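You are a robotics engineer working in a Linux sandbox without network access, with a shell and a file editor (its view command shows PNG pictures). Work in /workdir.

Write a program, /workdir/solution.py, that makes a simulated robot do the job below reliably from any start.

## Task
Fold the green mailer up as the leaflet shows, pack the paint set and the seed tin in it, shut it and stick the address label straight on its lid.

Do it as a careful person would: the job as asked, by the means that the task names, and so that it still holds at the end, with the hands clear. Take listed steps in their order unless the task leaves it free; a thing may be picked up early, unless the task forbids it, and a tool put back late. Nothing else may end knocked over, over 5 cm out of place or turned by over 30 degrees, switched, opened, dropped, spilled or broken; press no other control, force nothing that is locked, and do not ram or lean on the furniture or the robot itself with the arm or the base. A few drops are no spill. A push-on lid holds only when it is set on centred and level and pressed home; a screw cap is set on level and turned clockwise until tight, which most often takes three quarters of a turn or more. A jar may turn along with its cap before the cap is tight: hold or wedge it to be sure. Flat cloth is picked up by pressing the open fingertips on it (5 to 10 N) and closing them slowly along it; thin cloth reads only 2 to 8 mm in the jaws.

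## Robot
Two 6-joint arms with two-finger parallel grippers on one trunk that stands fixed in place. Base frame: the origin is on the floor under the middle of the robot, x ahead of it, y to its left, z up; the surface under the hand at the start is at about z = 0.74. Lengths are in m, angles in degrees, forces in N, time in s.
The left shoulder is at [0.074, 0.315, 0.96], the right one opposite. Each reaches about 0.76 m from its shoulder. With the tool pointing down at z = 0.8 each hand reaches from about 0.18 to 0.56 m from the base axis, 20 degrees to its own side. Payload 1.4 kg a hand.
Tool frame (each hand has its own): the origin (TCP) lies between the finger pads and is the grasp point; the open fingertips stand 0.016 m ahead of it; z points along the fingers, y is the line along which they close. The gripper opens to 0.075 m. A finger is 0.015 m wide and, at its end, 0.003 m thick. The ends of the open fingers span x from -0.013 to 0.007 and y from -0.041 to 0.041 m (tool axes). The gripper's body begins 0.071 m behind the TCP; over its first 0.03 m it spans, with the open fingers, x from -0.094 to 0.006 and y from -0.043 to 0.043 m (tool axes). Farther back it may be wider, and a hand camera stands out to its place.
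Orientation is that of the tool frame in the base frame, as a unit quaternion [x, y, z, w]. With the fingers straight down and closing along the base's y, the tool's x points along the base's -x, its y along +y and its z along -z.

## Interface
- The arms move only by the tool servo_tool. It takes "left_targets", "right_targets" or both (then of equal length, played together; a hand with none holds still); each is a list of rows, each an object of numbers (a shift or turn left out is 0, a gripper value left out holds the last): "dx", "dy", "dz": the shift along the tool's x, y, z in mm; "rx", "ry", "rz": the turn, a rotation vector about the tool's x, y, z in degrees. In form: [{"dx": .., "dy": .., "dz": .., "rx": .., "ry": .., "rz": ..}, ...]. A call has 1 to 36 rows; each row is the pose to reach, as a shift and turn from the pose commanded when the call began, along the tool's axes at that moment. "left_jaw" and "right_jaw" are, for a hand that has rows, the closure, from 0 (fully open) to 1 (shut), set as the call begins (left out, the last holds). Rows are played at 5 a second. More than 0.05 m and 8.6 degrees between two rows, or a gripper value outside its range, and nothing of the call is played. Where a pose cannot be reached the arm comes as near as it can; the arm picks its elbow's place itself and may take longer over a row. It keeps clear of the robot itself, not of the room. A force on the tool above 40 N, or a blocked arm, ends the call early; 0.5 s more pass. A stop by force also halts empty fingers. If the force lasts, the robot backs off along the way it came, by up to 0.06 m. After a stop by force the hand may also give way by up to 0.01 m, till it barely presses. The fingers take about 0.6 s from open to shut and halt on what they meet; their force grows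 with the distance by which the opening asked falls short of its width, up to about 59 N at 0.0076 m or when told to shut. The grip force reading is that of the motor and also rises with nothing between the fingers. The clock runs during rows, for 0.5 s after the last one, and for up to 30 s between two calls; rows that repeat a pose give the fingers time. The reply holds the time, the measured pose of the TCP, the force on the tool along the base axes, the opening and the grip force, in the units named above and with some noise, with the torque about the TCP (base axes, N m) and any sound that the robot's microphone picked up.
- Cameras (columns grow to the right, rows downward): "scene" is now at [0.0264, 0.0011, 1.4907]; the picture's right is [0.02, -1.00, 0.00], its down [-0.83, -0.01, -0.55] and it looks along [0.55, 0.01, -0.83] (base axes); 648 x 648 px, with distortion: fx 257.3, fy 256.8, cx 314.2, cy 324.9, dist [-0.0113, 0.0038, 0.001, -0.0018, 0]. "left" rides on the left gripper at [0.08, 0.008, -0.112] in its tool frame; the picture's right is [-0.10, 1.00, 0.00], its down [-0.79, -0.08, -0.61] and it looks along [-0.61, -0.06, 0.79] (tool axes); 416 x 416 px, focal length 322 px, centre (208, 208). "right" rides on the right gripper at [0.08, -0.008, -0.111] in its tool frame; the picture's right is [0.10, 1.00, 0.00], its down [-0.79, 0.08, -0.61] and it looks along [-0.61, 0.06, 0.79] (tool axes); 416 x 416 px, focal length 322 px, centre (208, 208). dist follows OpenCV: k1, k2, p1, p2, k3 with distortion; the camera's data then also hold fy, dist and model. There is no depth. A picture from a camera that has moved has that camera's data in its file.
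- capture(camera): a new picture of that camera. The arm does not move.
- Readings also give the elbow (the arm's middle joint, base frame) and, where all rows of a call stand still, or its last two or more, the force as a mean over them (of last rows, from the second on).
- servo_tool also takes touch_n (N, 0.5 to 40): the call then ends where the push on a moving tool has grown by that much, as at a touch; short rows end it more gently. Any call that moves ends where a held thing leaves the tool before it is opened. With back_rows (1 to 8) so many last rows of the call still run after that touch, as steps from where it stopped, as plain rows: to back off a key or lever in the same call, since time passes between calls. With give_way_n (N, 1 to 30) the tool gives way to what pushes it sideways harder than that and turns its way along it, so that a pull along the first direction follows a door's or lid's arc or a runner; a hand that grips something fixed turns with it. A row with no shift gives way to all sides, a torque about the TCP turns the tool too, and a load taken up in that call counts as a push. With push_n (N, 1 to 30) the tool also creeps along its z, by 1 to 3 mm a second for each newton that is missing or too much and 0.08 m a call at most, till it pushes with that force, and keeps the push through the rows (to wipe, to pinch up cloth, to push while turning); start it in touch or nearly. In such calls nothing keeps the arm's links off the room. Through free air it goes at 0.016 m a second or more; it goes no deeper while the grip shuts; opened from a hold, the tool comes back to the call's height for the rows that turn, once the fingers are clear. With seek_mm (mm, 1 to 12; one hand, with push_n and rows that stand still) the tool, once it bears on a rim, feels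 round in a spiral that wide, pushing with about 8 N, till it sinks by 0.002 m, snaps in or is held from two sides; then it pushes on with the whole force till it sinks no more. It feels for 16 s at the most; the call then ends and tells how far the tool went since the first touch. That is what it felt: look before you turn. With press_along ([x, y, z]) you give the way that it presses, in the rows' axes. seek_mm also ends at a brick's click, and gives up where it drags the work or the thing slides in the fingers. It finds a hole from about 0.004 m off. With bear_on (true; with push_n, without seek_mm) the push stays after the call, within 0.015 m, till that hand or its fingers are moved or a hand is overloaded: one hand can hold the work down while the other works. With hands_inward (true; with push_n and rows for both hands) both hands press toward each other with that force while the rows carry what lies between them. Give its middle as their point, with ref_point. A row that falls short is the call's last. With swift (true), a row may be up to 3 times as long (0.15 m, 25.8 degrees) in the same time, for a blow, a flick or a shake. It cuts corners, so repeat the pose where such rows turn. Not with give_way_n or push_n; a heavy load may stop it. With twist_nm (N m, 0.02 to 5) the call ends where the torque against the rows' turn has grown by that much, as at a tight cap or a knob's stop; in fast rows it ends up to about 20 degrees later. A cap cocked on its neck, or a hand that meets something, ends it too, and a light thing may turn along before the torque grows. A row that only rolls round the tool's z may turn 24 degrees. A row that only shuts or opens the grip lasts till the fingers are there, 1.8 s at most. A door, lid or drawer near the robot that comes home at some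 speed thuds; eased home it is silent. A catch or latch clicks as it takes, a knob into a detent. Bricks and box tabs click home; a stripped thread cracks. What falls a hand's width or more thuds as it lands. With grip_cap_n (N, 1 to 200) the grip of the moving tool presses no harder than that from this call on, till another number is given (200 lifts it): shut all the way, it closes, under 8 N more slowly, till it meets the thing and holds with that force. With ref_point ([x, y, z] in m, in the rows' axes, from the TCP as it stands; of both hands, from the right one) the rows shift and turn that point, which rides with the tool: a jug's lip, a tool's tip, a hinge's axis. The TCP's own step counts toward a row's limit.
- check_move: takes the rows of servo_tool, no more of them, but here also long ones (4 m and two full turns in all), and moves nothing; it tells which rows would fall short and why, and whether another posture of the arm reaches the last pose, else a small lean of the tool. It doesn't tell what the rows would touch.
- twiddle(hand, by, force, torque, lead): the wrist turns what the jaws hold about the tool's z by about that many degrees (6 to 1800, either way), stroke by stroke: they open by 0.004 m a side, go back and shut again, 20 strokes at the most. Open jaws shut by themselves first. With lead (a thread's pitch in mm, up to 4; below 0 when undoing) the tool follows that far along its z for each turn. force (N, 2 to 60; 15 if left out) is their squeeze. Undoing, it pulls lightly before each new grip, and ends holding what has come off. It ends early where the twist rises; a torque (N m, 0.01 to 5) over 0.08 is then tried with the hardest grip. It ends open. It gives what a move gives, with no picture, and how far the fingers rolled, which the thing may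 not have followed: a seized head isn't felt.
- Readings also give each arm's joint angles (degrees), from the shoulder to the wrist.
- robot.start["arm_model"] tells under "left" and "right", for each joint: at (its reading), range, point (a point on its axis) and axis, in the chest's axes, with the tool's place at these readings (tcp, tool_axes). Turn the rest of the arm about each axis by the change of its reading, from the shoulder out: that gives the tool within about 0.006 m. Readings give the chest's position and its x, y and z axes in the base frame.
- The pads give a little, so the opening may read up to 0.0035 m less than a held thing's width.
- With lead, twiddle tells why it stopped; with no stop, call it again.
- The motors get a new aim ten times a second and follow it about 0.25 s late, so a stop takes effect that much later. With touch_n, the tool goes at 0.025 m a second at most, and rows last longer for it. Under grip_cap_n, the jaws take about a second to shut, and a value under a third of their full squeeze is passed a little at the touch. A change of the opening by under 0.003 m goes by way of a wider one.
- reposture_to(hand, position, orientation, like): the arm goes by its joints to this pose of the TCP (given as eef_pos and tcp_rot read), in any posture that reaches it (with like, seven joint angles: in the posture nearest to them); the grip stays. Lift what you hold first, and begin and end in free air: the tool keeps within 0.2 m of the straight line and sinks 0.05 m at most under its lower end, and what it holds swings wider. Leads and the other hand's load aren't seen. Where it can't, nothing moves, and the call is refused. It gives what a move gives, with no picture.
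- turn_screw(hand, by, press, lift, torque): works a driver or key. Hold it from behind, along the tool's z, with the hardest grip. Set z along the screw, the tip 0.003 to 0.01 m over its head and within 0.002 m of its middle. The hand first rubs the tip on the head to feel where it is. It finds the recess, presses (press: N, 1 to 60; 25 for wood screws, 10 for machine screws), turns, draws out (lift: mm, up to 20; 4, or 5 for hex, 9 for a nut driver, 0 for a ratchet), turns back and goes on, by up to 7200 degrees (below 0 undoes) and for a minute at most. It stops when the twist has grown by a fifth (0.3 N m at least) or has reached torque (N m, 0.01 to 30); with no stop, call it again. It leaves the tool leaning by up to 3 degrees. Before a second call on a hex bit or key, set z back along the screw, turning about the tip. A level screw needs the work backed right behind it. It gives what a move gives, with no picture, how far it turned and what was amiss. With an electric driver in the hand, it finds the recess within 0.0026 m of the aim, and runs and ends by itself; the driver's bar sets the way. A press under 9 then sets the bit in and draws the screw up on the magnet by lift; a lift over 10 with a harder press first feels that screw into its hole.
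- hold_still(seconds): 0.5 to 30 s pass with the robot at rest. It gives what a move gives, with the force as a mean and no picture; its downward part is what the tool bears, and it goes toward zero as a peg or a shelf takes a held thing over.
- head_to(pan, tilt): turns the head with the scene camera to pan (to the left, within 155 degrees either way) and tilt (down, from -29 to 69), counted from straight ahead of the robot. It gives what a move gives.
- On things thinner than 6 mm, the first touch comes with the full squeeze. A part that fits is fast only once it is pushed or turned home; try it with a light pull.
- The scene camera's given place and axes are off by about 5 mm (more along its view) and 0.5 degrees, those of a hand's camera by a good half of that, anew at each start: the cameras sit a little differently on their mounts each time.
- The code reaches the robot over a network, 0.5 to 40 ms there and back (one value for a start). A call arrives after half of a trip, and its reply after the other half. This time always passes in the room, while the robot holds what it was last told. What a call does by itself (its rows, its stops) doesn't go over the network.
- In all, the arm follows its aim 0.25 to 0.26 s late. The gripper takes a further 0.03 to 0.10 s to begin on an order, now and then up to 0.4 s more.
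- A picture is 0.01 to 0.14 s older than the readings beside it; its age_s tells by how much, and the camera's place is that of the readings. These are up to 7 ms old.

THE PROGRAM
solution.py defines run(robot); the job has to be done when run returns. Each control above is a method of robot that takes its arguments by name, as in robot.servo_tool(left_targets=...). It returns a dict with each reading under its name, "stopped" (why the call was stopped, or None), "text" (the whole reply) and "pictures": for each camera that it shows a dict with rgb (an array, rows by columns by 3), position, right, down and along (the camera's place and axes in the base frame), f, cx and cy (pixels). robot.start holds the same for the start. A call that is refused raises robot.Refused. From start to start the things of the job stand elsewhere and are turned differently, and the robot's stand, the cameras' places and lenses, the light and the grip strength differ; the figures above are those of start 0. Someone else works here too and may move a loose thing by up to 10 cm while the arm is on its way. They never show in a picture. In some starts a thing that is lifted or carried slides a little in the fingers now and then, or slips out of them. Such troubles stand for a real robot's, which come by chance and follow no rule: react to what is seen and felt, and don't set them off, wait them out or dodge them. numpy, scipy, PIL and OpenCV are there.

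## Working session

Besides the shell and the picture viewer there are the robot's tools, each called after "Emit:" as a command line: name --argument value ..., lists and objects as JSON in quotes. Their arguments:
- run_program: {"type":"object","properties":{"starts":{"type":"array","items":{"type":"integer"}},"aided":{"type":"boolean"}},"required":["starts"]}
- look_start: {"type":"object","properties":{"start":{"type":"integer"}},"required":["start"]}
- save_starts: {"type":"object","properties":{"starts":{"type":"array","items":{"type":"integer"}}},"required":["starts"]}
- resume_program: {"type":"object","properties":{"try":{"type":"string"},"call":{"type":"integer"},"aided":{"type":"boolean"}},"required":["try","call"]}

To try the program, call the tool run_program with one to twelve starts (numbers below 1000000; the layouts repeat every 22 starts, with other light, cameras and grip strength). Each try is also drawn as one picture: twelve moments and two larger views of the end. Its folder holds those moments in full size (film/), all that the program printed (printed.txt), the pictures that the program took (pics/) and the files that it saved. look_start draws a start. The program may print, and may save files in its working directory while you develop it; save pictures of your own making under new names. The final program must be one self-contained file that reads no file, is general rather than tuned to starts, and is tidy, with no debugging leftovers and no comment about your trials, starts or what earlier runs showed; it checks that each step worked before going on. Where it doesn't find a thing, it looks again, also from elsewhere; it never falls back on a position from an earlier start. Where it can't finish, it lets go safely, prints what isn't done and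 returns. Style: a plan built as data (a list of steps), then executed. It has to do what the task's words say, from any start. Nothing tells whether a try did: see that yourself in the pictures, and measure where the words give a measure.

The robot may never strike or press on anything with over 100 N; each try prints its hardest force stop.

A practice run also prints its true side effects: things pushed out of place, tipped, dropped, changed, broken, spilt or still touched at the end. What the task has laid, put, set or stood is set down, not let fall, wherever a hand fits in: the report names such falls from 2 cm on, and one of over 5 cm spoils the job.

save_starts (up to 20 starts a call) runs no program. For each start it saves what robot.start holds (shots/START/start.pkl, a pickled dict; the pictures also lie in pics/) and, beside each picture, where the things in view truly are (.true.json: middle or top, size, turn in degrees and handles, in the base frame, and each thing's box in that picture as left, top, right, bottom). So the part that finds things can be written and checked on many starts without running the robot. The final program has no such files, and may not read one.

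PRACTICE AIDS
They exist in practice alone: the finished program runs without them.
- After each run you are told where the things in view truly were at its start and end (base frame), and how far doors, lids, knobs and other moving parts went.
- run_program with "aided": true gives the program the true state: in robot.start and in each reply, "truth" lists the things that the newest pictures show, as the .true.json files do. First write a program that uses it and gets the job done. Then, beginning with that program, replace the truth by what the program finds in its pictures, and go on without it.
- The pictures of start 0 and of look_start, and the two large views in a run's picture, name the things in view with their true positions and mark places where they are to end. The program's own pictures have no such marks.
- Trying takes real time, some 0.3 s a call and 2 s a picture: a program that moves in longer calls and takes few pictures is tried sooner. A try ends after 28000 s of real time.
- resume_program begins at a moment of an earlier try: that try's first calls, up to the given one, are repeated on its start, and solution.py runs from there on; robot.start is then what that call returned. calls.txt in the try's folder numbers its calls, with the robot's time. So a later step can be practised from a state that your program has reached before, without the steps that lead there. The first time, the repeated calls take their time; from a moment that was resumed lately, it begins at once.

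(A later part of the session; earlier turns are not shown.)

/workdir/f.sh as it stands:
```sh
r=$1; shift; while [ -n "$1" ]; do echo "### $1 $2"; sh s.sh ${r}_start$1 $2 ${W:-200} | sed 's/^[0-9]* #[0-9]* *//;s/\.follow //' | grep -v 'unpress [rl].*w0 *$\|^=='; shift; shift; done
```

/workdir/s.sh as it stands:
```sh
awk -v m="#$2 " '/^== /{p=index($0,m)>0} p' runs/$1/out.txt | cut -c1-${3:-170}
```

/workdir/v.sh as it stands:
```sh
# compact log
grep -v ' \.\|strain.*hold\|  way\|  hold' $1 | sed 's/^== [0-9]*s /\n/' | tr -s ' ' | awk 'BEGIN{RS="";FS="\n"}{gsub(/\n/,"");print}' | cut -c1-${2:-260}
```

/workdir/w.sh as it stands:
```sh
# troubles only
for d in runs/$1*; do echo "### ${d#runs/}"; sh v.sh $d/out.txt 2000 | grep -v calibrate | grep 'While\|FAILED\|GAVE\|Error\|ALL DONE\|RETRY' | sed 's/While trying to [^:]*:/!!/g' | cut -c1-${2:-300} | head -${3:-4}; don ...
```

Emit:
run_program --starts '[22,26,27,28,31,33,35,37,40,41,42,43]' --aided true

```text
start 22: the program ran to its end; ended at 2413 s after 1626 calls; force stops 1, the hardest at 40 N; side effects: none; picture: runs/093_start22/film.png
truly, at the start (base frame, m): green mailer middle [0.427, 0.067, 0.741], turned -109.0 degrees; paint set middle [0.625, 0.467, 0.758], turned 64.0 degrees; green mailer inside top [0.431, 0.066, 0.743], turned -109.0 degrees; seed tin middle [0.706, 0.428, 0.758], turned 64.0 degrees; address label middle [0.431, -0.278, 0.815], turned -86.0 degrees; label feeder middle [0.475, -0.275, 0.777], turned -86.0 degrees; green mailer right inner wall middle [0.364, -0.116, 0.741], turned to 0.0 degrees (shut 90.0, open 0.0); green mailer right wall top middle [0.375, -0.084, 0.741], turned to 0.0 degrees (shut 90.0, open 0.0); green mailer left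 front ear middle [0.383, 0.204, 0.741], turned to -0.0 degrees (shut 90.0, open 0.0); green mailer right outer wall middle [0.386, -0.051, 0.741], turned to -0.0 degrees (shut 90.0, open 0.0); green mailer left inner wall middle [0.49, 0.251, 0.741], turned to 0.0 degrees (shut 90.0, open 0.0); green mailer right back ear middle [0.471, -0.07, 0.741], turned to 0.0 degrees (shut 90.0, open 0.0); yellow painting shirt middle [0.689, -0.43, 0.772], its own corners (two of the hem, then the upper outer ends) [[0.605, -0.44, 0.742], [0.675, -0.426, 0.741], [0.734, -0.528, 0.741], [0.629, -0.356, 0.741]], the middle of its top edge [0.776, -0.456, 0.742], 21% lying open; green mailer left wall top middle [0.479, 0.218, 0.741], turned to 0.0 degrees (shut 90.0, open 0.0); green mailer right front ear middle [0.308, -0.013, 0.741], turned to -0.0 degrees (shut 90.0, open 0.0)
truly, at the end (base frame, m): green mailer middle [0.397, 0.039, 0.741], turned -99.0 degrees; address label middle [0.389, -0.004, 0.804], turned -65.0 degrees; label feeder middle [0.476, -0.275, 0.777], turned -86.0 degrees
truly, parts that move: green mailer right inner wall turns from 90 (shut) to 0 (open) degrees: 0 at the start, -0.1 to 111 on the way, 92.7 at the end; green mailer right wall top turns from 90 (shut) to 0 (open) degrees: 0 at the start, -3.5 to 93.4 on the way, 86.6 at the end; green mailer left front ear turns from 90 (shut) to 0 (open) degrees: -0 at the start, -11.9 to 150.5 on the way, 89.4 at the end; green mailer right outer wall turns from 90 (shut) to 0 (open) degrees: -0 at the start, -0.1 to 91.4 on the way, 89.5 at the end; green mailer left inner wall turns from 90 (shut) to 0 (open) degrees: 0 at the start, 0 to 110.5 on the way, 92.5 at the end; green mailer right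 back ear turns from 90 (shut) to 0 (open) degrees: 0 at the start, -10.8 to 146.8 on the way, 89.5 at the end; green mailer left wall top turns from 90 (shut) to 0 (open) degrees: 0 at the start, -2.7 to 98 on the way, 86.8 at the end; green mailer right front ear turns from 90 (shut) to 0 (open) degrees: -0 at the start, -11.9 to 148.1 on the way, 89.4 at the end

start 26: the program ran to its end; ended at 2461 s after 1749 calls; force stops 0; side effects: none; picture: runs/093_start26/film.png
truly, at the start (base frame, m): green mailer middle [0.466, 0.093, 0.741], turned 154.0 degrees; paint set middle [0.386, 0.536, 0.758], turned -17.0 degrees; green mailer inside top [0.465, 0.09, 0.743], turned 154.0 degrees; seed tin middle [0.359, 0.45, 0.758], turned -17.0 degrees; address label middle [0.391, -0.255, 0.815], turned -100.0 degrees; label feeder middle [0.436, -0.262, 0.777], turned -100.0 degrees; green mailer right inner wall middle [0.292, 0.178, 0.741], turned to 0.0 degrees (shut 90.0, open 0.0); green mailer right wall top middle [0.323, 0.163, 0.741], turned to 0.0 degrees (shut 90.0, open 0.0); green mailer right front ear middle [0.401, 0.221, 0.741], turned to -0.0 degrees (shut 90.0, open 0.0); green mailer right outer wall middle [0.354, 0.148, 0.741], turned to -0.0 degrees (shut 90.0, open 0.0); green mailer right back ear middle [0.325, 0.066, 0.741], turned to 0.0 degrees (shut 90.0, open 0.0); green mailer tuck flap middle [0.354, -0.138, 0.741], turned to -0.0 degrees (shut 90.0, open 0.0); green mailer front wall middle [0.505, 0.172, 0.741], turned to 0.0 degrees (shut 90.0, open 0.0); gift board middle [0.372, 0.49, 0.744], turned -17.0 degrees; green mailer back wall middle [0.428, 0.014, 0.741], turned to -0.0 degrees (shut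 90.0, open 0.0); green mailer right lid wing middle [0.295, -0.018, 0.741], turned to 0.0 degrees (shut 90.0, open 0.0)
truly, at the end (base frame, m): address label middle [0.391, -0.001, 0.804], turned -98.0 degrees; gift board middle [0.372, 0.49, 0.744], turned -17.0 degrees; label feeder middle [0.436, -0.262, 0.777], turned -100.0 degrees
truly, parts that move: green mailer right inner wall turns from 90 (shut) to 0 (open) degrees: 0 at the start, -0.3 to 108 on the way, 87.1 at the end; green mailer right wall top turns from 90 (shut) to 0 (open) degrees: 0 at the start, -1.6 to 98.2 on the way, 92.2 at the end; green mailer right front ear turns from 90 (shut) to 0 (open) degrees: -0 at the start, -11.5 to 141.7 on the way, 89.5 at the end; green mailer right outer wall turns from 90 (shut) to 0 (open) degrees: -0 at the start, -0 to 90.5 on the way, 89.5 at the end; green mailer right back ear turns from 90 (shut) to 0 (open) degrees: 0 at the start, -11.1 to 145.1 on the way, 89.5 at the end; green mailer tuck flap turns from 90 (shut) to 0 (open) degrees: -0 at the start, -0.1 to 117.5 on the way, 84.9 at the end; green mailer front wall turns from 90 (shut) to 0 (open) degrees: 0 at the start, 0 to 140.5 on the way, 87 at the end; green mailer back wall turns from 90 (shut) to 0 (open) degrees: -0 at the start, -0.1 to 141.4 on the way, 88.1 at the end

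start 27: the program ran to its end; ended at 3000 s after 2092 calls; force stops 1, the hardest at 40 N; side effects: none; picture: runs/093_start27/film.png
truly, at the start (base frame, m): green mailer middle [0.527, 0.019, 0.741], turned 76.0 degrees; paint set middle [0.393, 0.315, 0.758], turned 173.0 degrees; green mailer inside top [0.523, 0.02, 0.743], turned 76.0 degrees; seed tin middle [0.404, 0.405, 0.758], turned 173.0 degrees; address label middle [0.418, -0.26, 0.815], turned -98.0 degrees; green mailer right lid wing middle [0.384, 0.164, 0.741], turned to 0.0 degrees (shut 90.0, open 0.0); green mailer left lid wing middle [0.332, -0.04, 0.741], turned to 0.0 degrees (shut 90.0, open 0.0); green mailer tuck flap middle [0.278, 0.083, 0.741], turned to -0.0 degrees (shut 90.0, open 0.0); green mailer lid middle [0.358, 0.062, 0.741], turned to -0.0 degrees (shut 90.0, open 0.0); green mailer right back ear middle [0.472, 0.152, 0.741], turned to 0.0 degrees (shut 90.0, open 0.0); green mailer left back ear middle [0.415, -0.071, 0.741], turned to 0.0 degrees (shut 90.0, open 0.0); gift board middle [0.399, 0.363, 0.744], turned 173.0 degrees; green mailer back wall middle [0.442, 0.041, 0.741], turned to -0.0 degrees (shut 90.0, open 0.0); green mailer right outer wall middle [0.558, 0.14, 0.741], turned to -0.0 degrees (shut 90.0, open 0.0); green mailer right wall top middle [0.567, 0.174, 0.741], turned to 0.0 degrees (shut 90.0, open 0.0); green mailer right inner wall middle [0.575, 0.207, 0.741], turned to 0.0 degrees (shut 90.0, open 0.0)
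truly, at the end (base frame, m): paint set middle [0.43, 0.022, 0.752], turned 177.0 degrees; address label middle [0.432, -0.249, 0.816], turned -90.0 degrees; gift board middle [0.403, 0.362, 0.744], turned 174.0 degrees; label feeder middle [0.463, -0.266, 0.777], turned -98.0 degrees
truly, parts that move: green mailer right lid wing turns from 90 (shut) to 0 (open) degrees: 0 at the start, 0 to 151.9 on the way, 90.6 at the end; green mailer left lid wing turns from 90 (shut) to 0 (open) degrees: 0 at the start, 0 to 151.9 on the way, 90.4 at the end; green mailer tuck flap turns from 90 (shut) to 0 (open) degrees: -0 at the start, -0.2 to 117.7 on the way, 90.1 at the end; green mailer lid turns from 90 (shut) to 0 (open) degrees: -0 at the start, -4.6 to 86.6 on the way, 86.4 at the end; green mailer right back ear turns from 90 (shut) to 0 (open) degrees: 0 at the start, -11.5 to 148.1 on the way, 89.4 at the end; green mailer left back ear turns from 90 (shut) to 0 (open) degrees: 0 at the start, -11.5 to 150.3 on the way, 89.5 at the end; green mailer back wall turns from 90 (shut) to 0 (open) degrees: -0 at the start, -0 to 117 on the way, 86.7 at the end; green mailer right outer wall turns from 90 (shut) to 0 (open) degrees: -0 at the start, -0.5 to 90.4 on the way, 89.5 at the end

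start 28: the program ran to its end; ended at 2203 s after 1541 calls; force stops 0; side effects: none; picture: runs/093_start28/film.png
truly, at the start (base frame, m): green mailer middle [0.408, 0.0, 0.741], turned -53.0 degrees; paint set middle [0.578, 0.368, 0.758], turned 86.0 degrees; green mailer inside top [0.411, 0.002, 0.743], turned -53.0 degrees; seed tin middle [0.668, 0.362, 0.758], turned 86.0 degrees; address label middle [0.456, -0.348, 0.815], turned -99.0 degrees; green mailer left back ear middle [0.407, 0.144, 0.741], turned to 0.0 degrees (shut 90.0, open 0.0); green mailer left wall top middle [0.311, 0.128, 0.741], turned to 0.0 degrees (shut 90.0, open 0.0); green mailer left inner wall middle [0.291, 0.155, 0.741], turned to 0.0 degrees (shut 90.0, open 0.0); green mailer left outer wall middle [0.332, 0.1, 0.741], turned to -0.0 degrees (shut 90.0, open 0.0); green mailer left lid wing middle [0.484, 0.189, 0.741], turned to 0.0 degrees (shut 90.0, open 0.0); green mailer left front ear middle [0.269, 0.04, 0.741], turned to -0.0 degrees (shut 90.0, open 0.0); green mailer back wall middle [0.478, 0.053, 0.741], turned to -0.0 degrees (shut 90.0, open 0.0); label feeder middle [0.501, -0.354, 0.777], turned -99.0 degrees; green mailer lid middle [0.547, 0.105, 0.741], turned to -0.0 degrees (shut 90.0, open 0.0); green mailer front wall middle [0.338, -0.053, 0.741], turned to 0.0 degrees (shut 90.0, open 0.0); green mailer tuck flap middle [0.613, 0.155, 0.741], turned to -0.0 degrees (shut 90.0, open 0.0)
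truly, at the end (base frame, m): address label middle [0.426, -0.032, 0.804], turned -91.0 degrees; label feeder middle [0.501, -0.354, 0.777], turned -99.0 degrees
truly, parts that move: green mailer left back ear turns from 90 (shut) to 0 (open) degrees: 0 at the start, -1.1 to 148 on the way, 89.5 at the end; green mailer left wall top turns from 90 (shut) to 0 (open) degrees: 0 at the start, -2.8 to 90.3 on the way, 88.2 at the end; green mailer left inner wall turns from 90 (shut) to 0 (open) degrees: 0 at the start, 0 to 113.4 on the way, 91.1 at the end; green mailer left outer wall turns from 90 (shut) to 0 (open) degrees: -0 at the start, -0 to 90.7 on the way, 89.6 at the end; green mailer left lid wing turns from 90 (shut) to 0 (open) degrees: 0 at the start, 0 to 152 on the way, 90.7 at the end; green mailer left front ear turns from 90 (shut) to 0 (open) degrees: -0 at the start, -18.6 to 153.2 on the way, 89.5 at the end; green mailer back wall turns from 90 (shut) to 0 (open) degrees: -0 at the start, -0 to 141.4 on the way, 90.4 at the end; green mailer lid turns from 90 (shut) to 0 (open) degrees: -0 at the start, -5.7 to 92 on the way, 92 at the end

start 31: the program ran to its end; ended at 2721 s after 1959 calls; force stops 0; side effects: none; picture: runs/093_start31/film.png
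truly, at the start (base frame, m): green mailer middle [0.351, 0.207, 0.741], turned -86.0 degrees; paint set middle [0.584, 0.571, 0.758], turned -41.0 degrees; green mailer inside top [0.355, 0.207, 0.743], turned -86.0 degrees; seed tin middle [0.525, 0.503, 0.758], turned -41.0 degrees; address label middle [0.438, -0.205, 0.815], turned -89.0 degrees; green mailer right front ear middle [0.272, 0.086, 0.741], turned to -0.0 degrees (shut 90.0, open 0.0); green mailer right wall top middle [0.361, 0.047, 0.741], turned to 0.0 degrees (shut 90.0, open 0.0); green mailer right outer wall middle [0.359, 0.082, 0.741], turned to -0.0 degrees (shut 90.0, open 0.0); green mailer right inner wall middle [0.364, 0.013, 0.741], turned to 0.0 degrees (shut 90.0, open 0.0); green mailer front wall middle [0.263, 0.201, 0.741], turned to 0.0 degrees (shut 90.0, open 0.0); green mailer right back ear middle [0.445, 0.098, 0.741], turned to 0.0 degrees (shut 90.0, open 0.0); green mailer back wall middle [0.439, 0.213, 0.741], turned to -0.0 degrees (shut 90.0, open 0.0); green mailer left front ear middle [0.256, 0.316, 0.741], turned to -0.0 degrees (shut 90.0, open 0.0); green mailer right lid wing middle [0.532, 0.114, 0.741], turned to 0.0 degrees (shut 90.0, open 0.0); green mailer left inner wall middle [0.337, 0.4, 0.741], turned to 0.0 degrees (shut 90.0, open 0.0); green mailer left outer wall middle [0.342, 0.331, 0.741], turned to -0.0 degrees (shut 90.0, open 0.0)
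truly, at the end (base frame, m): address label middle [0.432, -0.024, 0.804], turned -92.0 degrees; gift board middle [0.552, 0.535, 0.744], turned -41.0 degrees
truly, parts that move: green mailer right front ear turns from 90 (shut) to 0 (open) degrees: -0 at the start, -11.8 to 145.3 on the way, 89.5 at the end; green mailer right wall top turns from 90 (shut) to 0 (open) degrees: 0 at the start, -1.5 to 98.8 on the way, 92.7 at the end; green mailer right outer wall turns from 90 (shut) to 0 (open) degrees: -0 at the start, -0.1 to 90.4 on the way, 89.6 at the end; green mailer right inner wall turns from 90 (shut) to 0 (open) degrees: 0 at the start, -1.1 to 110.2 on the way, 86.7 at the end; green mailer front wall turns from 90 (shut) to 0 (open) degrees: 0 at the start, 0 to 140.6 on the way, 85.7 at the end; green mailer right back ear turns from 90 (shut) to 0 (open) degrees: 0 at the start, -11.1 to 141.6 on the way, 89.5 at the end; green mailer back wall turns from 90 (shut) to 0 (open) degrees: -0 at the start, -0.1 to 141.4 on the way, 89.9 at the end; green mailer left front ear turns from 90 (shut) to 0 (open) degrees: -0 at the start, -11.8 to 149.6 on the way, 89.5 at the end

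start 33: the program ran to its end; ended at 1636 s after 1162 calls; force stops 0; side effects: none; picture: runs/093_start33/film.png
truly, at the start (base frame, m): green mailer middle [0.482, 0.034, 0.741], turned -64.0 degrees; paint set middle [0.725, 0.391, 0.758], turned -86.0 degrees; green mailer inside top [0.486, 0.036, 0.743], turned -64.0 degrees; seed tin middle [0.635, 0.385, 0.758], turned -86.0 degrees; address label middle [0.471, -0.363, 0.815], turned -80.0 degrees; green mailer front wall middle [0.403, -0.004, 0.741], turned to 0.0 degrees (shut 90.0, open 0.0); green mailer left front ear middle [0.355, 0.1, 0.741], turned to -0.0 degrees (shut 90.0, open 0.0); green mailer right front ear middle [0.454, -0.107, 0.741], turned to -0.0 degrees (shut 90.0, open 0.0); green mailer left outer wall middle [0.428, 0.147, 0.741], turned to -0.0 degrees (shut 90.0, open 0.0); green mailer right outer wall middle [0.536, -0.079, 0.741], turned to -0.0 degrees (shut 90.0, open 0.0); green mailer left wall top middle [0.413, 0.178, 0.741], turned to 0.0 degrees (shut 90.0, open 0.0); green mailer right wall top middle [0.551, -0.11, 0.741], turned to 0.0 degrees (shut 90.0, open 0.0); green mailer left inner wall middle [0.399, 0.209, 0.741], turned to 0.0 degrees (shut 90.0, open 0.0); green mailer right inner wall middle [0.566, -0.141, 0.741], turned to 0.0 degrees (shut 90.0, open 0.0); green mailer back wall middle [0.562, 0.072, 0.741], turned to -0.0 degrees (shut 90.0, open 0.0); green mailer left back ear middle [0.511, 0.175, 0.741], turned to 0.0 degrees (shut 90.0, open 0.0)
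truly, at the end (base frame, m): green mailer middle [0.431, -0.009, 0.741], turned -91.0 degrees; paint set middle [0.662, 0.409, 0.758], turned -109.0 degrees; green mailer inside top [0.435, -0.009, 0.743], turned -91.0 degrees; seed tin middle [0.449, -0.045, 0.752], turned -96.0 degrees; address label middle [0.471, -0.363, 0.815], turned -80.0 degrees; label feeder middle [0.515, -0.355, 0.777], turned -80.0 degrees
truly, parts that move: green mailer front wall turns from 90 (shut) to 0 (open) degrees: 0 at the start, 0 to 141.7 on the way, 89.6 at the end; green mailer left front ear turns from 90 (shut) to 0 (open) degrees: -0 at the start, -14.1 to 146 on the way, 89.5 at the end; green mailer right front ear turns from 90 (shut) to 0 (open) degrees: -0 at the start, -14.1 to 154.4 on the way, 89.5 at the end; green mailer left outer wall turns from 90 (shut) to 0 (open) degrees: -0 at the start, -0 to 90.4 on the way, 89.6 at the end; green mailer right outer wall turns from 90 (shut) to 0 (open) degrees: -0 at the start, -0.1 to 90.5 on the way, 89.6 at the end; green mailer left wall top turns from 90 (shut) to 0 (open) degrees: 0 at the start, -2.2 to 98.5 on the way, 90.5 at the end; green mailer right wall top turns from 90 (shut) to 0 (open) degrees: 0 at the start, -3 to 98.1 on the way, 90.3 at the end; green mailer left inner wall turns from 90 (shut) to 0 (open) degrees: 0 at the start, 0 to 108.1 on the way, 88.9 at the end

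start 35: the program ran to its end; ended at 2265 s after 1579 calls; force stops 0; side effects: none; picture: runs/093_start35/film.png
truly, at the start (base frame, m): green mailer middle [0.449, 0.074, 0.741], turned -114.0 degrees; paint set middle [0.425, 0.369, 0.758], turned -180.0 degrees; green mailer inside top [0.452, 0.073, 0.743], turned -114.0 degrees; seed tin middle [0.425, 0.459, 0.758], turned -180.0 degrees; address label middle [0.414, -0.292, 0.815], turned -100.0 degrees; green mailer right front ear middle [0.322, 0.005, 0.741], turned to -0.0 degrees (shut 90.0, open 0.0); green mailer left front ear middle [0.417, 0.215, 0.741], turned to -0.0 degrees (shut 90.0, open 0.0); green mailer right inner wall middle [0.369, -0.103, 0.741], turned to 0.0 degrees (shut 90.0, open 0.0); green mailer right wall top middle [0.383, -0.072, 0.741], turned to 0.0 degrees (shut 90.0, open 0.0); green mailer right outer wall middle [0.397, -0.04, 0.741], turned to -0.0 degrees (shut 90.0, open 0.0); green mailer front wall middle [0.369, 0.11, 0.741], turned to 0.0 degrees (shut 90.0, open 0.0); green mailer left outer wall middle [0.5, 0.188, 0.741], turned to -0.0 degrees (shut 90.0, open 0.0); gift board middle [0.425, 0.417, 0.744], turned -180.0 degrees; green mailer left wall top middle [0.514, 0.22, 0.741], turned to 0.0 degrees (shut 90.0, open 0.0); green mailer right back ear middle [0.481, -0.066, 0.741], turned to 0.0 degrees (shut 90.0, open 0.0); green mailer left inner wall middle [0.528, 0.251, 0.741], turned to 0.0 degrees (shut 90.0, open 0.0)
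truly, at the end (base frame, m): address label middle [0.383, -0.021, 0.804], turned -97.0 degrees; gift board middle [0.425, 0.417, 0.744], turned -180.0 degrees; label feeder middle [0.458, -0.3, 0.777], turned -100.0 degrees
truly, parts that move: green mailer right front ear turns from 90 (shut) to 0 (open) degrees: -0 at the start, -8.4 to 148 on the way, 89.5 at the end; green mailer left front ear turns from 90 (shut) to 0 (open) degrees: -0 at the start, -8.4 to 141.6 on the way, 89.5 at the end; green mailer right inner wall turns from 90 (shut) to 0 (open) degrees: 0 at the start, -0.2 to 111 on the way, 89 at the end; green mailer right wall top turns from 90 (shut) to 0 (open) degrees: 0 at the start, -3.3 to 93.6 on the way, 90.3 at the end; green mailer right outer wall turns from 90 (shut) to 0 (open) degrees: -0 at the start, -0.1 to 91.5 on the way, 89.5 at the end; green mailer front wall turns from 90 (shut) to 0 (open) degrees: 0 at the start, 0 to 139 on the way, 84.4 at the end; green mailer left outer wall turns from 90 (shut) to 0 (open) degrees: -0 at the start, -0 to 90.4 on the way, 89.6 at the end; green mailer left wall top turns from 90 (shut) to 0 (open) degrees: 0 at the start, -2.6 to 94.3 on the way, 85.7 at the end

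start 37: the program ran to its end; ended at 2361 s after 1619 calls; force stops 0; side effects: none; picture: runs/093_start37/film.png
truly, at the start (base frame, m): green mailer middle [0.373, 0.099, 0.741], turned -111.0 degrees; paint set middle [0.433, 0.455, 0.758], turned -75.0 degrees; green mailer inside top [0.376, 0.098, 0.743], turned -111.0 degrees; seed tin middle [0.346, 0.431, 0.758], turned -75.0 degrees; address label middle [0.405, -0.29, 0.815], turned -69.0 degrees; green mailer right front ear middle [0.251, 0.023, 0.741], turned to -0.0 degrees (shut 90.0, open 0.0); green mailer right outer wall middle [0.328, -0.017, 0.741], turned to -0.0 degrees (shut 90.0, open 0.0); green mailer right wall top middle [0.315, -0.05, 0.741], turned to 0.0 degrees (shut 90.0, open 0.0); green mailer right inner wall middle [0.303, -0.082, 0.741], turned to 0.0 degrees (shut 90.0, open 0.0); green mailer left front ear middle [0.333, 0.238, 0.741], turned to -0.0 degrees (shut 90.0, open 0.0); green mailer front wall middle [0.291, 0.131, 0.741], turned to 0.0 degrees (shut 90.0, open 0.0); green mailer right back ear middle [0.412, -0.039, 0.741], turned to 0.0 degrees (shut 90.0, open 0.0); green mailer left wall top middle [0.43, 0.249, 0.741], turned to 0.0 degrees (shut 90.0, open 0.0); green mailer left outer wall middle [0.417, 0.216, 0.741], turned to -0.0 degrees (shut 90.0, open 0.0); green mailer left inner wall middle [0.442, 0.281, 0.741], turned to 0.0 degrees (shut 90.0, open 0.0); gift board middle [0.387, 0.443, 0.744], turned -75.0 degrees
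truly, at the end (base frame, m): address label middle [0.424, -0.053, 0.804], turned -91.0 degrees; gift board middle [0.387, 0.443, 0.744], turned -75.0 degrees; label feeder middle [0.447, -0.274, 0.777], turned -69.0 degrees
truly, parts that move: green mailer right front ear turns from 90 (shut) to 0 (open) degrees: -0 at the start, -10.5 to 144.6 on the way, 89.5 at the end; green mailer right outer wall turns from 90 (shut) to 0 (open) degrees: -0 at the start, -0 to 90.4 on the way, 89.6 at the end; green mailer right wall top turns from 90 (shut) to 0 (open) degrees: 0 at the start, -1.4 to 94.5 on the way, 92.7 at the end; green mailer right inner wall turns from 90 (shut) to 0 (open) degrees: 0 at the start, 0 to 104.4 on the way, 86.6 at the end; green mailer left front ear turns from 90 (shut) to 0 (open) degrees: -0 at the start, -10.5 to 140.6 on the way, 89.5 at the end; green mailer front wall turns from 90 (shut) to 0 (open) degrees: 0 at the start, 0 to 140 on the way, 87.2 at the end; green mailer right back ear turns from 90 (shut) to 0 (open) degrees: 0 at the start, -11.6 to 146 on the way, 89.5 at the end; green mailer left wall top turns from 90 (shut) to 0 (open) degrees: 0 at the start, -3.3 to 99.2 on the way, 92.5 at the end

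start 40: the program ran to its end; ended at 2333 s after 1663 calls; force stops 0; side effects: none; picture: runs/093_start40/film.png
truly, at the start (base frame, m): green mailer middle [0.375, 0.092, 0.741], turned -50.0 degrees; paint set middle [0.404, 0.481, 0.758], turned 122.0 degrees; green mailer inside top [0.378, 0.095, 0.743], turned -50.0 degrees; seed tin middle [0.48, 0.528, 0.758], turned 122.0 degrees; address label middle [0.395, -0.236, 0.815], turned -90.0 degrees; green mailer front wall middle [0.308, 0.036, 0.741], turned to 0.0 degrees (shut 90.0, open 0.0); green mailer right front ear middle [0.383, -0.052, 0.741], turned to -0.0 degrees (shut 90.0, open 0.0); green mailer left front ear middle [0.235, 0.124, 0.741], turned to -0.0 degrees (shut 90.0, open 0.0); green mailer right outer wall middle [0.456, -0.004, 0.741], turned to -0.0 degrees (shut 90.0, open 0.0); green mailer left outer wall middle [0.295, 0.188, 0.741], turned to -0.0 degrees (shut 90.0, open 0.0); green mailer right wall top middle [0.478, -0.031, 0.741], turned to 0.0 degrees (shut 90.0, open 0.0); green mailer left wall top middle [0.273, 0.215, 0.741], turned to 0.0 degrees (shut 90.0, open 0.0); green mailer back wall middle [0.443, 0.149, 0.741], turned to -0.0 degrees (shut 90.0, open 0.0); green mailer right inner wall middle [0.5, -0.057, 0.741], turned to 0.0 degrees (shut 90.0, open 0.0); green mailer left inner wall middle [0.251, 0.241, 0.741], turned to 0.0 degrees (shut 90.0, open 0.0); green mailer right back ear middle [0.516, 0.059, 0.741], turned to 0.0 degrees (shut 90.0, open 0.0)
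truly, at the end (base frame, m): address label middle [0.386, -0.01, 0.804], turned -102.0 degrees; gift board middle [0.445, 0.506, 0.744], turned 122.0 degrees; label feeder middle [0.44, -0.236, 0.777], turned -89.0 degrees
truly, parts that move: green mailer front wall turns from 90 (shut) to 0 (open) degrees: 0 at the start, 0 to 139.1 on the way, 86.1 at the end; green mailer right front ear turns from 90 (shut) to 0 (open) degrees: -0 at the start, -8.6 to 147.2 on the way, 89.5 at the end; green mailer left front ear turns from 90 (shut) to 0 (open) degrees: -0 at the start, -8.6 to 142.2 on the way, 89.5 at the end; green mailer right outer wall turns from 90 (shut) to 0 (open) degrees: -0 at the start, -0.1 to 90.4 on the way, 89.5 at the end; green mailer left outer wall turns from 90 (shut) to 0 (open) degrees: -0 at the start, -0 to 90.4 on the way, 89.5 at the end; green mailer right wall top turns from 90 (shut) to 0 (open) degrees: 0 at the start, -3 to 98 on the way, 92.6 at the end; green mailer left wall top turns from 90 (shut) to 0 (open) degrees: 0 at the start, -2.4 to 98 on the way, 87.4 at the end; green mailer back wall turns from 90 (shut) to 0 (open) degrees: -0 at the start, -0 to 141 on the way, 88.4 at the end

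start 41: the program ran to its end; ended at 2194 s after 1501 calls; force stops 1, the hardest at 40 N; side effects: none; picture: runs/093_start41/film.png
truly, at the start (base frame, m): green mailer middle [0.351, 0.0, 0.741], turned -114.0 degrees; paint set middle [0.589, 0.349, 0.758], turned -50.0 degrees; green mailer inside top [0.355, -0.001, 0.743], turned -114.0 degrees; seed tin middle [0.52, 0.291, 0.758], turned -50.0 degrees; address label middle [0.389, -0.39, 0.815], turned -83.0 degrees; green mailer right outer wall middle [0.301, -0.114, 0.741], turned to -0.0 degrees (shut 90.0, open 0.0); green mailer right wall top middle [0.287, -0.146, 0.741], turned to 0.0 degrees (shut 90.0, open 0.0); green mailer right inner wall middle [0.273, -0.177, 0.741], turned to 0.0 degrees (shut 90.0, open 0.0); green mailer right back ear middle [0.384, -0.14, 0.741], turned to 0.0 degrees (shut 90.0, open 0.0); green mailer right front ear middle [0.226, -0.07, 0.741], turned to -0.0 degrees (shut 90.0, open 0.0); green mailer back wall middle [0.432, -0.035, 0.741], turned to -0.0 degrees (shut 90.0, open 0.0); green mailer front wall middle [0.271, 0.036, 0.741], turned to 0.0 degrees (shut 90.0, open 0.0); green mailer right lid wing middle [0.469, -0.166, 0.741], turned to 0.0 degrees (shut 90.0, open 0.0); green mailer lid middle [0.511, -0.069, 0.741], turned to -0.0 degrees (shut 90.0, open 0.0); green mailer left outer wall middle [0.401, 0.115, 0.741], turned to -0.0 degrees (shut 90.0, open 0.0); green mailer left back ear middle [0.476, 0.071, 0.741], turned to 0.0 degrees (shut 90.0, open 0.0)
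truly, at the end (base frame, m): green mailer middle [0.426, -0.005, 0.741], turned -90.0 degrees; address label middle [0.425, -0.025, 0.803], turned -89.0 degrees; label feeder middle [0.433, -0.384, 0.777], turned -83.0 degrees
truly, parts that move: green mailer right outer wall turns from 90 (shut) to 0 (open) degrees: -0 at the start, -0.1 to 90.4 on the way, 89.5 at the end; green mailer right wall top turns from 90 (shut) to 0 (open) degrees: 0 at the start, -2.5 to 99.1 on the way, 90.6 at the end; green mailer right inner wall turns from 90 (shut) to 0 (open) degrees: 0 at the start, 0 to 111.4 on the way, 88.7 at the end; green mailer right back ear turns from 90 (shut) to 0 (open) degrees: 0 at the start, -11.6 to 144.6 on the way, 89.5 at the end; green mailer right front ear turns from 90 (shut) to 0 (open) degrees: -0 at the start, -9.5 to 144.1 on the way, 89.5 at the end; green mailer back wall turns from 90 (shut) to 0 (open) degrees: -0 at the start, -0 to 141.7 on the way, 84.1 at the end; green mailer front wall turns from 90 (shut) to 0 (open) degrees: 0 at the start, 0 to 139.5 on the way, 86 at the end; green mailer right lid wing turns from 90 (shut) to 0 (open) degrees: 0 at the start, 0 to 160.5 on the way, 95.3 at the end

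start 42: the program ran to its end; ended at 2466 s after 1772 calls; force stops 0; side effects: none; picture: runs/093_start42/film.png
truly, at the start (base frame, m): green mailer middle [0.467, 0.098, 0.741], turned -125.0 degrees; paint set middle [0.367, 0.402, 0.758], turned 39.0 degrees; green mailer inside top [0.47, 0.096, 0.743], turned -125.0 degrees; seed tin middle [0.424, 0.332, 0.758], turned 39.0 degrees; address label middle [0.419, -0.347, 0.815], turned -79.0 degrees; green mailer right inner wall middle [0.355, -0.061, 0.741], turned to 0.0 degrees (shut 90.0, open 0.0); green mailer right wall top middle [0.375, -0.033, 0.741], turned to 0.0 degrees (shut 90.0, open 0.0); green mailer front wall middle [0.395, 0.149, 0.741], turned to 0.0 degrees (shut 90.0, open 0.0); green mailer right front ear middle [0.33, 0.054, 0.741], turned to -0.0 degrees (shut 90.0, open 0.0); green mailer right outer wall middle [0.395, -0.004, 0.741], turned to -0.0 degrees (shut 90.0, open 0.0); gift board middle [0.397, 0.365, 0.744], turned 39.0 degrees; green mailer left front ear middle [0.463, 0.242, 0.741], turned to -0.0 degrees (shut 90.0, open 0.0); green mailer right back ear middle [0.472, -0.046, 0.741], turned to 0.0 degrees (shut 90.0, open 0.0); green mailer left outer wall middle [0.539, 0.2, 0.741], turned to -0.0 degrees (shut 90.0, open 0.0); green mailer left wall top middle [0.559, 0.229, 0.741], turned to 0.0 degrees (shut 90.0, open 0.0); green mailer left inner wall middle [0.579, 0.257, 0.741], turned to 0.0 degrees (shut 90.0, open 0.0)
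truly, at the end (base frame, m): address label middle [0.4, -0.035, 0.803], turned -91.0 degrees; gift board middle [0.397, 0.365, 0.744], turned 39.0 degrees; label feeder middle [0.463, -0.338, 0.777], turned -79.0 degrees
truly, parts that move: green mailer right inner wall turns from 90 (shut) to 0 (open) degrees: 0 at the start, 0 to 110.9 on the way, 86.7 at the end; green mailer right wall top turns from 90 (shut) to 0 (open) degrees: 0 at the start, -2.3 to 98.5 on the way, 92.6 at the end; green mailer front wall turns from 90 (shut) to 0 (open) degrees: 0 at the start, 0 to 142.5 on the way, 88.1 at the end; green mailer right front ear turns from 90 (shut) to 0 (open) degrees: -0 at the start, -16.9 to 146.2 on the way, 89.5 at the end; green mailer right outer wall turns from 90 (shut) to 0 (open) degrees: -0 at the start, -0 to 90.5 on the way, 89.6 at the end; green mailer left front ear turns from 90 (shut) to 0 (open) degrees: -0 at the start, -16.9 to 146 on the way, 89.5 at the end; green mailer right back ear turns from 90 (shut) to 0 (open) degrees: 0 at the start, -10.5 to 151.7 on the way, 89.5 at the end; green mailer left outer wall turns from 90 (shut) to 0 (open) degrees: -0 at the start, -0.1 to 90.5 on the way, 89.5 at the end

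start 43: the program ran to its end; ended at 2153 s after 1470 calls; force stops 0; side effects: none; picture: runs/093_start43/film.png
truly, at the start (base frame, m): green mailer middle [0.428, 0.055, 0.741], turned -104.0 degrees; paint set middle [0.639, 0.312, 0.758], turned 2.0 degrees; green mailer inside top [0.432, 0.054, 0.743], turned -104.0 degrees; seed tin middle [0.642, 0.222, 0.758], turned 2.0 degrees; address label middle [0.459, -0.394, 0.815], turned -72.0 degrees; green mailer left front ear middle [0.372, 0.188, 0.741], turned to -0.0 degrees (shut 90.0, open 0.0); green mailer left outer wall middle [0.458, 0.177, 0.741], turned to -0.0 degrees (shut 90.0, open 0.0); green mailer left wall top middle [0.466, 0.211, 0.741], turned to 0.0 degrees (shut 90.0, open 0.0); green mailer front wall middle [0.343, 0.076, 0.741], turned to 0.0 degrees (shut 90.0, open 0.0); green mailer left inner wall middle [0.475, 0.244, 0.741], turned to 0.0 degrees (shut 90.0, open 0.0); green mailer right inner wall middle [0.381, -0.133, 0.741], turned to 0.0 degrees (shut 90.0, open 0.0); green mailer right wall top middle [0.39, -0.1, 0.741], turned to 0.0 degrees (shut 90.0, open 0.0); green mailer right front ear middle [0.316, -0.035, 0.741], turned to -0.0 degrees (shut 90.0, open 0.0); green mailer right outer wall middle [0.398, -0.066, 0.741], turned to -0.0 degrees (shut 90.0, open 0.0); green mailer left back ear middle [0.54, 0.146, 0.741], turned to 0.0 degrees (shut 90.0, open 0.0); green mailer right back ear middle [0.485, -0.077, 0.741], turned to 0.0 degrees (shut 90.0, open 0.0)
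truly, at the end (base frame, m): address label middle [0.376, -0.053, 0.804], turned -104.0 degrees; label feeder middle [0.502, -0.38, 0.777], turned -72.0 degrees
truly, parts that move: green mailer left front ear turns from 90 (shut) to 0 (open) degrees: -0 at the start, -12.6 to 146.7 on the way, 89.5 at the end; green mailer left outer wall turns from 90 (shut) to 0 (open) degrees: -0 at the start, -0 to 90.5 on the way, 89.6 at the end; green mailer left wall top turns from 90 (shut) to 0 (open) degrees: 0 at the start, -2.7 to 98.2 on the way, 92.1 at the end; green mailer front wall turns from 90 (shut) to 0 (open) degrees: 0 at the start, 0 to 141 on the way, 87.9 at the end; green mailer left inner wall turns from 90 (shut) to 0 (open) degrees: 0 at the start, 0 to 105.2 on the way, 87.2 at the end; green mailer right inner wall turns from 90 (shut) to 0 (open) degrees: 0 at the start, 0 to 108.7 on the way, 87.9 at the end; green mailer right wall top turns from 90 (shut) to 0 (open) degrees: 0 at the start, -2.9 to 98.1 on the way, 91.5 at the end; green mailer right front ear turns from 90 (shut) to 0 (open) degrees: -0 at the start, -12.6 to 148.9 on the way, 89.5 at the end
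```

```bash
cd /workdir; sh w.sh 093 140 16
```

```text
### 093_start22
#1423 stick_label right  strain 0.7 !! right hand would fall short: row 15, 16 (row 15: the arm would meet the other arm; short by 0.004 m a
#1467 press_label  strain 0.0 !! the label is askew at Trouble perform press_label seen | x+8 F+6 lid-6 tuck+9 FAILED
#1500 press_label RETRY strain 0.0 !! the label is askew at Trouble perform press_label seen yaw=-100 | x+7 F+6 lid-6 tuck+9 FAILED
#1533 press_label RETRY strain 0.0 !! the label is askew at Trouble perform press_label seen | x+7 F+6 lid-5 tuck+9 FAILED
#1566 press_label RETRY strain 0.0  stop 2324.9 stopped in row 10 (left hand): the force on the tool passed its limit at 40 N (the reading [
### 093_start26
#713 raise_side left  strain 0.3  seen y=52 F=84 B=81 Lfe=86 Lo=49 Lt=32 Lw=16 Rfe=88 | Lt+31 seen Lt=0 Li=25 | FAILED
#790 raise_side left RETRY strain 0.4  seen Lt=32 Li=74 | Lt-16
#1335 fold_wing right  strain 0.6  seen x=407 y=17 yaw=-96 Rw=71 | seen | FAILED
#1386 fold_wing right RETRY strain 0.7  seen lid=-3 Rw=91 |
#1705 press_label  strain 0.0  seen x=408 | tuck+5ALL DONE 2447 cpu 440
### 093_start27
#98 prise_wing left  strain 4.8 -> slide 340 0 -90  tow [50, -87] [34, 254] 6x -> 467 16 47!! the right hand has no free way at Trouble prep
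#710 prise_side left  strain 1.6 -> slide 390 0 -105 (2s) tow [-191, 0] [190, -1] 1x -> 397 35 -94 tow [-191, 0] [190, -1] 1x -> 397 35 -94 
#780 prise_side left RETRY strain 1.5 -> slide 390 0 -105 (1s) tow [-191, 0] [190, 0] 1x -> 397 35 -94 tow [-191, 0] [190, 0] 1x -> 397 35 -
#858 prise_side right  strain 1.4 -> slide 390 10 -105 (2s) tow [-126, -21] [191, -1] 2x -> 398 36 -95 tow [-126, -21] [191, -1] 1x -> 399 3
#932 prise_side right RETRY strain 1.5 -> slide 390 0 -105 (4s) tow [-126, -21] [190, -1] 2x -> 399 35 -95 tow [-126, -21] [190, -1] 1x -> 3
#1010 prise_side right RETRY strain 1.4 -> slide 390 10 -105 (5s) tow [-126, -21] [191, -1] 2x -> 401 35 -95 tow [-126, -21] [191, -1] 1x ->
#1084 prise_side right RETRY strain 1.4 -> slide 380 40 -100 (5s) tow [-126, -21] [191, -1] 2x -> 396 38 -97 tow [-126, -21] [191, -1] 2x ->
#1995 press_lid left  seen F=90 B=90 lid=83 tuck=90 | F+5 seen | F+5 FAILED
#2020 press_lid left RETRY seen | F+5 seen | F+5 FAILED
#2039 press_lid left RETRY seen y=-14 | F+6 seen | F+6 FAILED
#2058 press_lid left RETRY seen | F+6 seen | F+6 FAILEDGAVE UP press the lid shut
### 093_start28
#1493 press_label  strain 0.0  seen | Rw-6ALL DONE 2189 cpu 369
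### 093_start31
#862 prise_side right  strain 1.8 -> slide 390 40 -105 (2s) tow [-126, -21] [191, -1] 3x -> 388 92 -101 tow [-126, -21] [191, -1] 4x -> 390 
#950 prise_side right RETRY strain 0.6 (2s) seen Ri=23 |
#1911 press_label  strain 0.0  seen |ALL DONE 2708 cpu 546
### 093_start33
#1071 pack left paint set  strain 0.6 !! the left hand cannot reach at Trouble perform pack travel seen | FAILED
#1084 pack left paint set RETRY strain 0.6 !! the left hand cannot reach at Trouble perform pack travel seen | FAILED
#1097 pack left paint set RETRY strain 0.6 -> slide 430 -10 -90  tow [-90, 9] 1x -> 425 -12 -90 seen x=427 y=-12 yaw=-91 |!! the left hand c
#1134 pack left paint set RETRY strain 0.6 !! the left hand cannot reach at Trouble perform pack travel seen | FAILEDGAVE UP pack the paint 
### 093_start35
#1529 press_label  strain 0.0  seen | F+6ALL DONE 2251 cpu 379
### 093_start37
#1569 press_label  strain 0.0  seen |ALL DONE 2348 cpu 421
### 093_start40
#1619 press_label  strain 0.0  seen |ALL DONE 2319 cpu 419
### 093_start41
#1000 pack left paint set  strain 0.7 !! the paint set has been moved at Trouble perform pack confirm seen | FAILED
#1020 locate left paint set RETRY
#1023 pack left paint set RETRY strain 0.7  seen y=3 lid=0 |
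#1453 press_label  strain 0.0  seen | x+9 lid-6 Rw-5 tuck+10ALL DONE 2182 cpu 403
### 093_start42
#760 raise_side left  strain 0.6  seen y=-14 F=85 B=81 Lfe=84 Lo=51 Lt=32 Li=15 Lw=1 | Lt+32 seen Lt=0 Li=19 | FAILED
#838 raise_side left RETRY strain 0.5  seen x=421 y=-41 Lt=32 Li=24 Rbe=95 | Lt+29 seen Lt=0 | FAILED
#907 raise_side left RETRY strain 0.8 (9s) seen Lfe=90 Lt=32 Li=60 Rbe=91 Ri=27 | Ri+5 Lt-7
#1724 press_label  strain 0.0  seen y=-9 |ALL DONE 2452 cpu 450
### 093_start43
#1399 press_label  strain 0.0 !! left hand would fall short: row 9, 10 (row 9: the arm would meet the other arm; short by 0.009 m and 3.0 de
#1422 press_label RETRY strain 0.0  seen |ALL DONE 2139 cpu 348
```

```bash
cd /workdir; cat src/j_label.py; W=210 sh f.sh 093 22 1423; grep -h "stop\b" runs/093_start{22,27,41}/out.txt | cut -c1-170; W=210 sh f.sh 093 43 1399
```

```text
# ------------------------------------------------------------------------------------ labelling

LABEL_PLACE = np.array([20, 2, 64])      # of its middle, on the shut box
DROOP = 5                                # degrees by which it hangs from the fingers


def pinch(label, pitch, slant, roll):
    """The tool's pose with the label's near end between the fingertips, which slope down by `pitch`."""
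    return (label @ shift(0, -32 * MM, 0) @ turn('x', -pitch) @ turn('z', slant)
            @ turn('x', -90) @ turn('z', roll) @ shift(0, 0, -8 * MM))


def laid(mailer, slope, back=0, height=0):
    """For `pinch`: the label with its far edge at its place on the lid and its near end up by `slope`."""
    return (mailer.at(*LABEL_PLACE + (0, 36 - back, height)) @ turn('x', -slope) @ shift(0, -70 * MM, 0)
            @ turn('x', slope) @ shift(0, 32 * MM, 0))


def plan_labelling(cell, hand):
    """The ways to the label's jutting end, the (pitch, slant, roll) with which it is laid, and the worst strain."""
    label, mailer, plans = cell.blocks[LABEL].pose, cell.mailer, []
    for grip in [(slant, roll) for slant in range(-50, 51, 10) for roll in (0, 180)]:
        picks = [[Way(pinch(label @ shift(0, y * MM, z * MM), pitch, *grip), opening=36) for y, z in ((-35, 18), (0, 7), (6, 70))]
                 for pitch in (25, 20, 30, 15, 35)]
        pick, pick_cost = best_ways(cell, hand, picks, [mailer] * 3, skip=(LABEL, FEEDER))
        for pitch in (30, 35, 40):
            lay = [Way(pinch(laid(mailer, *stage), pitch, *grip), opening=10) for stage in ((pitch + 5, 0, 30), (10,), (10, 35))]
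            cost = max(pick_cost, best_ways(cell, hand, [lay], [mailer] * 3)[1])
            plans.append((pick, (pitch, *grip), cost + (grip[0] / 80) ** 2 + (pitch - 30) / 50))
    return min(plans, key=lambda plan: plan[2])


def locate_label(cell, hand):
    yield 0
    near = cell.blocks[LABEL].top
    things = look_for(cell, hand, near, lambda view: find_label(view, near, 0.12))
    if not things:
        look_round(cell, bool)
        raise Trouble('the label is not on its feeder')
    cell.blocks.update(things)
    cell.found.add(LABEL)


def slip_of_label(cell, hand, held):
    """How the label has moved in the fingers (tool frame), as the other hand sees it; None if it does not."""
    plane = cell.pose(hand) @ held

    def find(view):
        view.pose = inverse(plane) @ view.pose
        return find_thing(view, LABEL, (0, 0, 0), 0.03)

    if seen := look_for(cell, OTHER[hand], plane[:3, 3], find):
        return held @ shift(seen.top) @ turn('z', wrap(yaw_of(seen.pose), 180)) @ inverse(held)
    return None


def stick_label(cell, hand):
    """Peels the label off and lays it down from its far edge on. The other hand holds it there
    while the fingers leave its glue."""
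    (near, astride, peeled), (pitch, *grip), worst = plan_labelling(cell, hand)
    mailer, other = cell.mailer, OTHER[hand]
    over, *down, away = [pinch(laid(mailer, *stage), pitch, *grip)
                         for stage in ((pitch + 5, 0, 30), (pitch + 5,), (25,), (16,), (10,), (10, 35))]
    clear = above(away, 8) @ shift(0, 0, -0.02)
    hold, cost = plan_hold(cell, other, [LABEL_PLACE + (0, 24, 0)], -3 * UP, [mailer],
                           [Way(pose, opening=10) for pose in (down[-1], away, clear)])
    yield max(worst, cost)
    cell.travel(hand, near.pose, near.opening)
    confirm(cell, hand, LABEL)
    on_feeder = cell.blocks.pop(LABEL)
    try:
        cell.move({hand: [astride] * 2}, speed=0.03)
        cell.set_jaws(hand, 0, 8, grip_cap_n=60)
        cell.taken_from[hand] = astride
        cell.move({hand: [peeled]}, speed=0.02)
        held = inverse(pinch(np.eye(4), -DROOP, *grip))
        cell.arms[hand].load = [(*point / MM, 14) for point in apply(held, rectangle(0.04, 0.04) + (0, 0.012, 0))]
        cell.travel(hand, over)
        slip = slip_of_label(cell, hand, held)
        if slip is None:
            raise Trouble('the label is not in the fingers')
    except Trouble:
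        cell.blocks[LABEL] = on_feeder
        raise
    over, *down, away, clear = np.array([over, *down, away, clear]) @ inverse(slip)
    cell.taken_from[hand] = Way(down[-1], opening=10)
    cell.arms[hand].load = []
    cell.move({hand: [over, *down]}, speed=0.02)
    press(cell, other, hold)
    cell.release(hand, 10)
    cell.move({hand: [away, clear]}, speed=0.02)
    unpress(cell, other)


def label_on_lid(cell, hand):
    """The label's pose in the mailer's frame."""
    place = cell.mailer.at(*LABEL_PLACE)[:3, 3]
    label = look_for(cell, hand, place, lambda view: find_thing(view, LABEL, place, 0.08))
    if not label:
        raise Trouble('the label is not on the lid')
    return inverse(cell.mailer.pose) @ label.pose


def plan_dabs(cell, label):
    """The hand that best dabs the label (given in the mailer's frame) down all over, its ways and its strain."""
    spots = apply(label, [(x * MM, y * MM, 0) for x, onward in ((0, 1), (16, -1), (-16, 1)) for y in np.linspace(31, -31, 6) * onward])
    attitudes = ATTITUDES[np.argsort(ATTITUDES[:, 2, 2])[:1200]]
    options = [[Way(pose, -5 * UP) for pose in poses]
               for poses in zip(*[reach_for(Touch(cell.mailer, None, spot / MM), attitudes)[0] for spot in spots])]
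    return min(((hand, *best_ways(cell, hand, options, [cell.mailer] * len(spots))) for hand in HANDS), key=lambda plan: plan[2])


def press_label(cell):
    hand, _, worst = plan_dabs(cell, shift(LABEL_PLACE * MM))
    yield worst
    hand, dabs, _ = plan_dabs(cell, label_on_lid(cell, hand))
    cell.travel(hand, above(dabs[0].pose, 20), 0)
    cell.move({hand: [way for dab in dabs for way in (*[above(dab.pose, 8)] * 2, dab, dab, above(dab.pose, 8))]})
    unpress(cell, hand)
    if abs(wrap(yaw_of(label_on_lid(cell, hand)), 180)) > 8:
        raise Trouble('the label is askew')
### 22 1423
  strain 0.7 
.stick_label r[312,42,78] e[0,-1,-1] F[0.0,0.7,-0.0] w36 
.stick_label r[310,48,143] e[0,0,1] F[0.1,0.6,-0.2] w0 
.stick_label r[21,-32,76] e[1,0,-1] F[0.1,-0.2,0.2] w0 
.press l[19,25,67] e[-1,-1,-1] F[-0.0,-0.1,-3.1] w0 
While trying to stick the label on the lid: right hand would fall short: row 15, 16 (row 15: the arm would meet the other arm; short by 0.004 m and 0.0 degrees; no clear posture reaches the last pose from here;
  at Trouble perform stick_label move_ move play
.let_go l[20,24,69] e[1,0,3] F[-0.0,-0.1,-0.8] w15 
.let_go l[12,28,117] e[0,-1,0] F[-0.2,-0.2,0.0] w15 
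.let_go r[20,-32,81] e[-1,1,4] F[-0.4,0.4,-0.9] w25 
.let_go r[21,-32,121] e[0,-1,0] F[-0.3,0.5,-0.2] w25 
  seen x=401 y=27 | x+7 F+6 B+6 lid-6 tuck+9
   stop 2324.9 stopped in row 10 (left hand): the force on the tool passed its limit at 40 N (the reading ['perform', 'press_label']
   stop 1765.7 stopped in row 4 (right hand): the force on the tool passed its limit at 40 N (the reading ['prise_side', 'prise']
   stop 1237.0 stopped in row 4 (right hand): the force on the tool passed its limit at 40 N (the reading ['roll_side', 'squeeze_side']
### 43 1399
  strain 0.0 
While trying to press the label down: left hand would fall short: row 9, 10 (row 9: the arm would meet the other arm; short by 0.009 m and 3.0 degrees; no clear posture reaches the last pose from here; it does 
  at Trouble perform press_label travel play
.let_go l[-128,9,116] e[0,0,-2] F[0.2,0.0,0.7] w15 
.let_go r[15,-83,101] e[0,0,0] F[0.0,0.0,-0.0] w25 
.let_go r[15,-83,141] e[1,0,0] F[0.2,-0.4,0.4] w25 
  seen |
  FAILED
```

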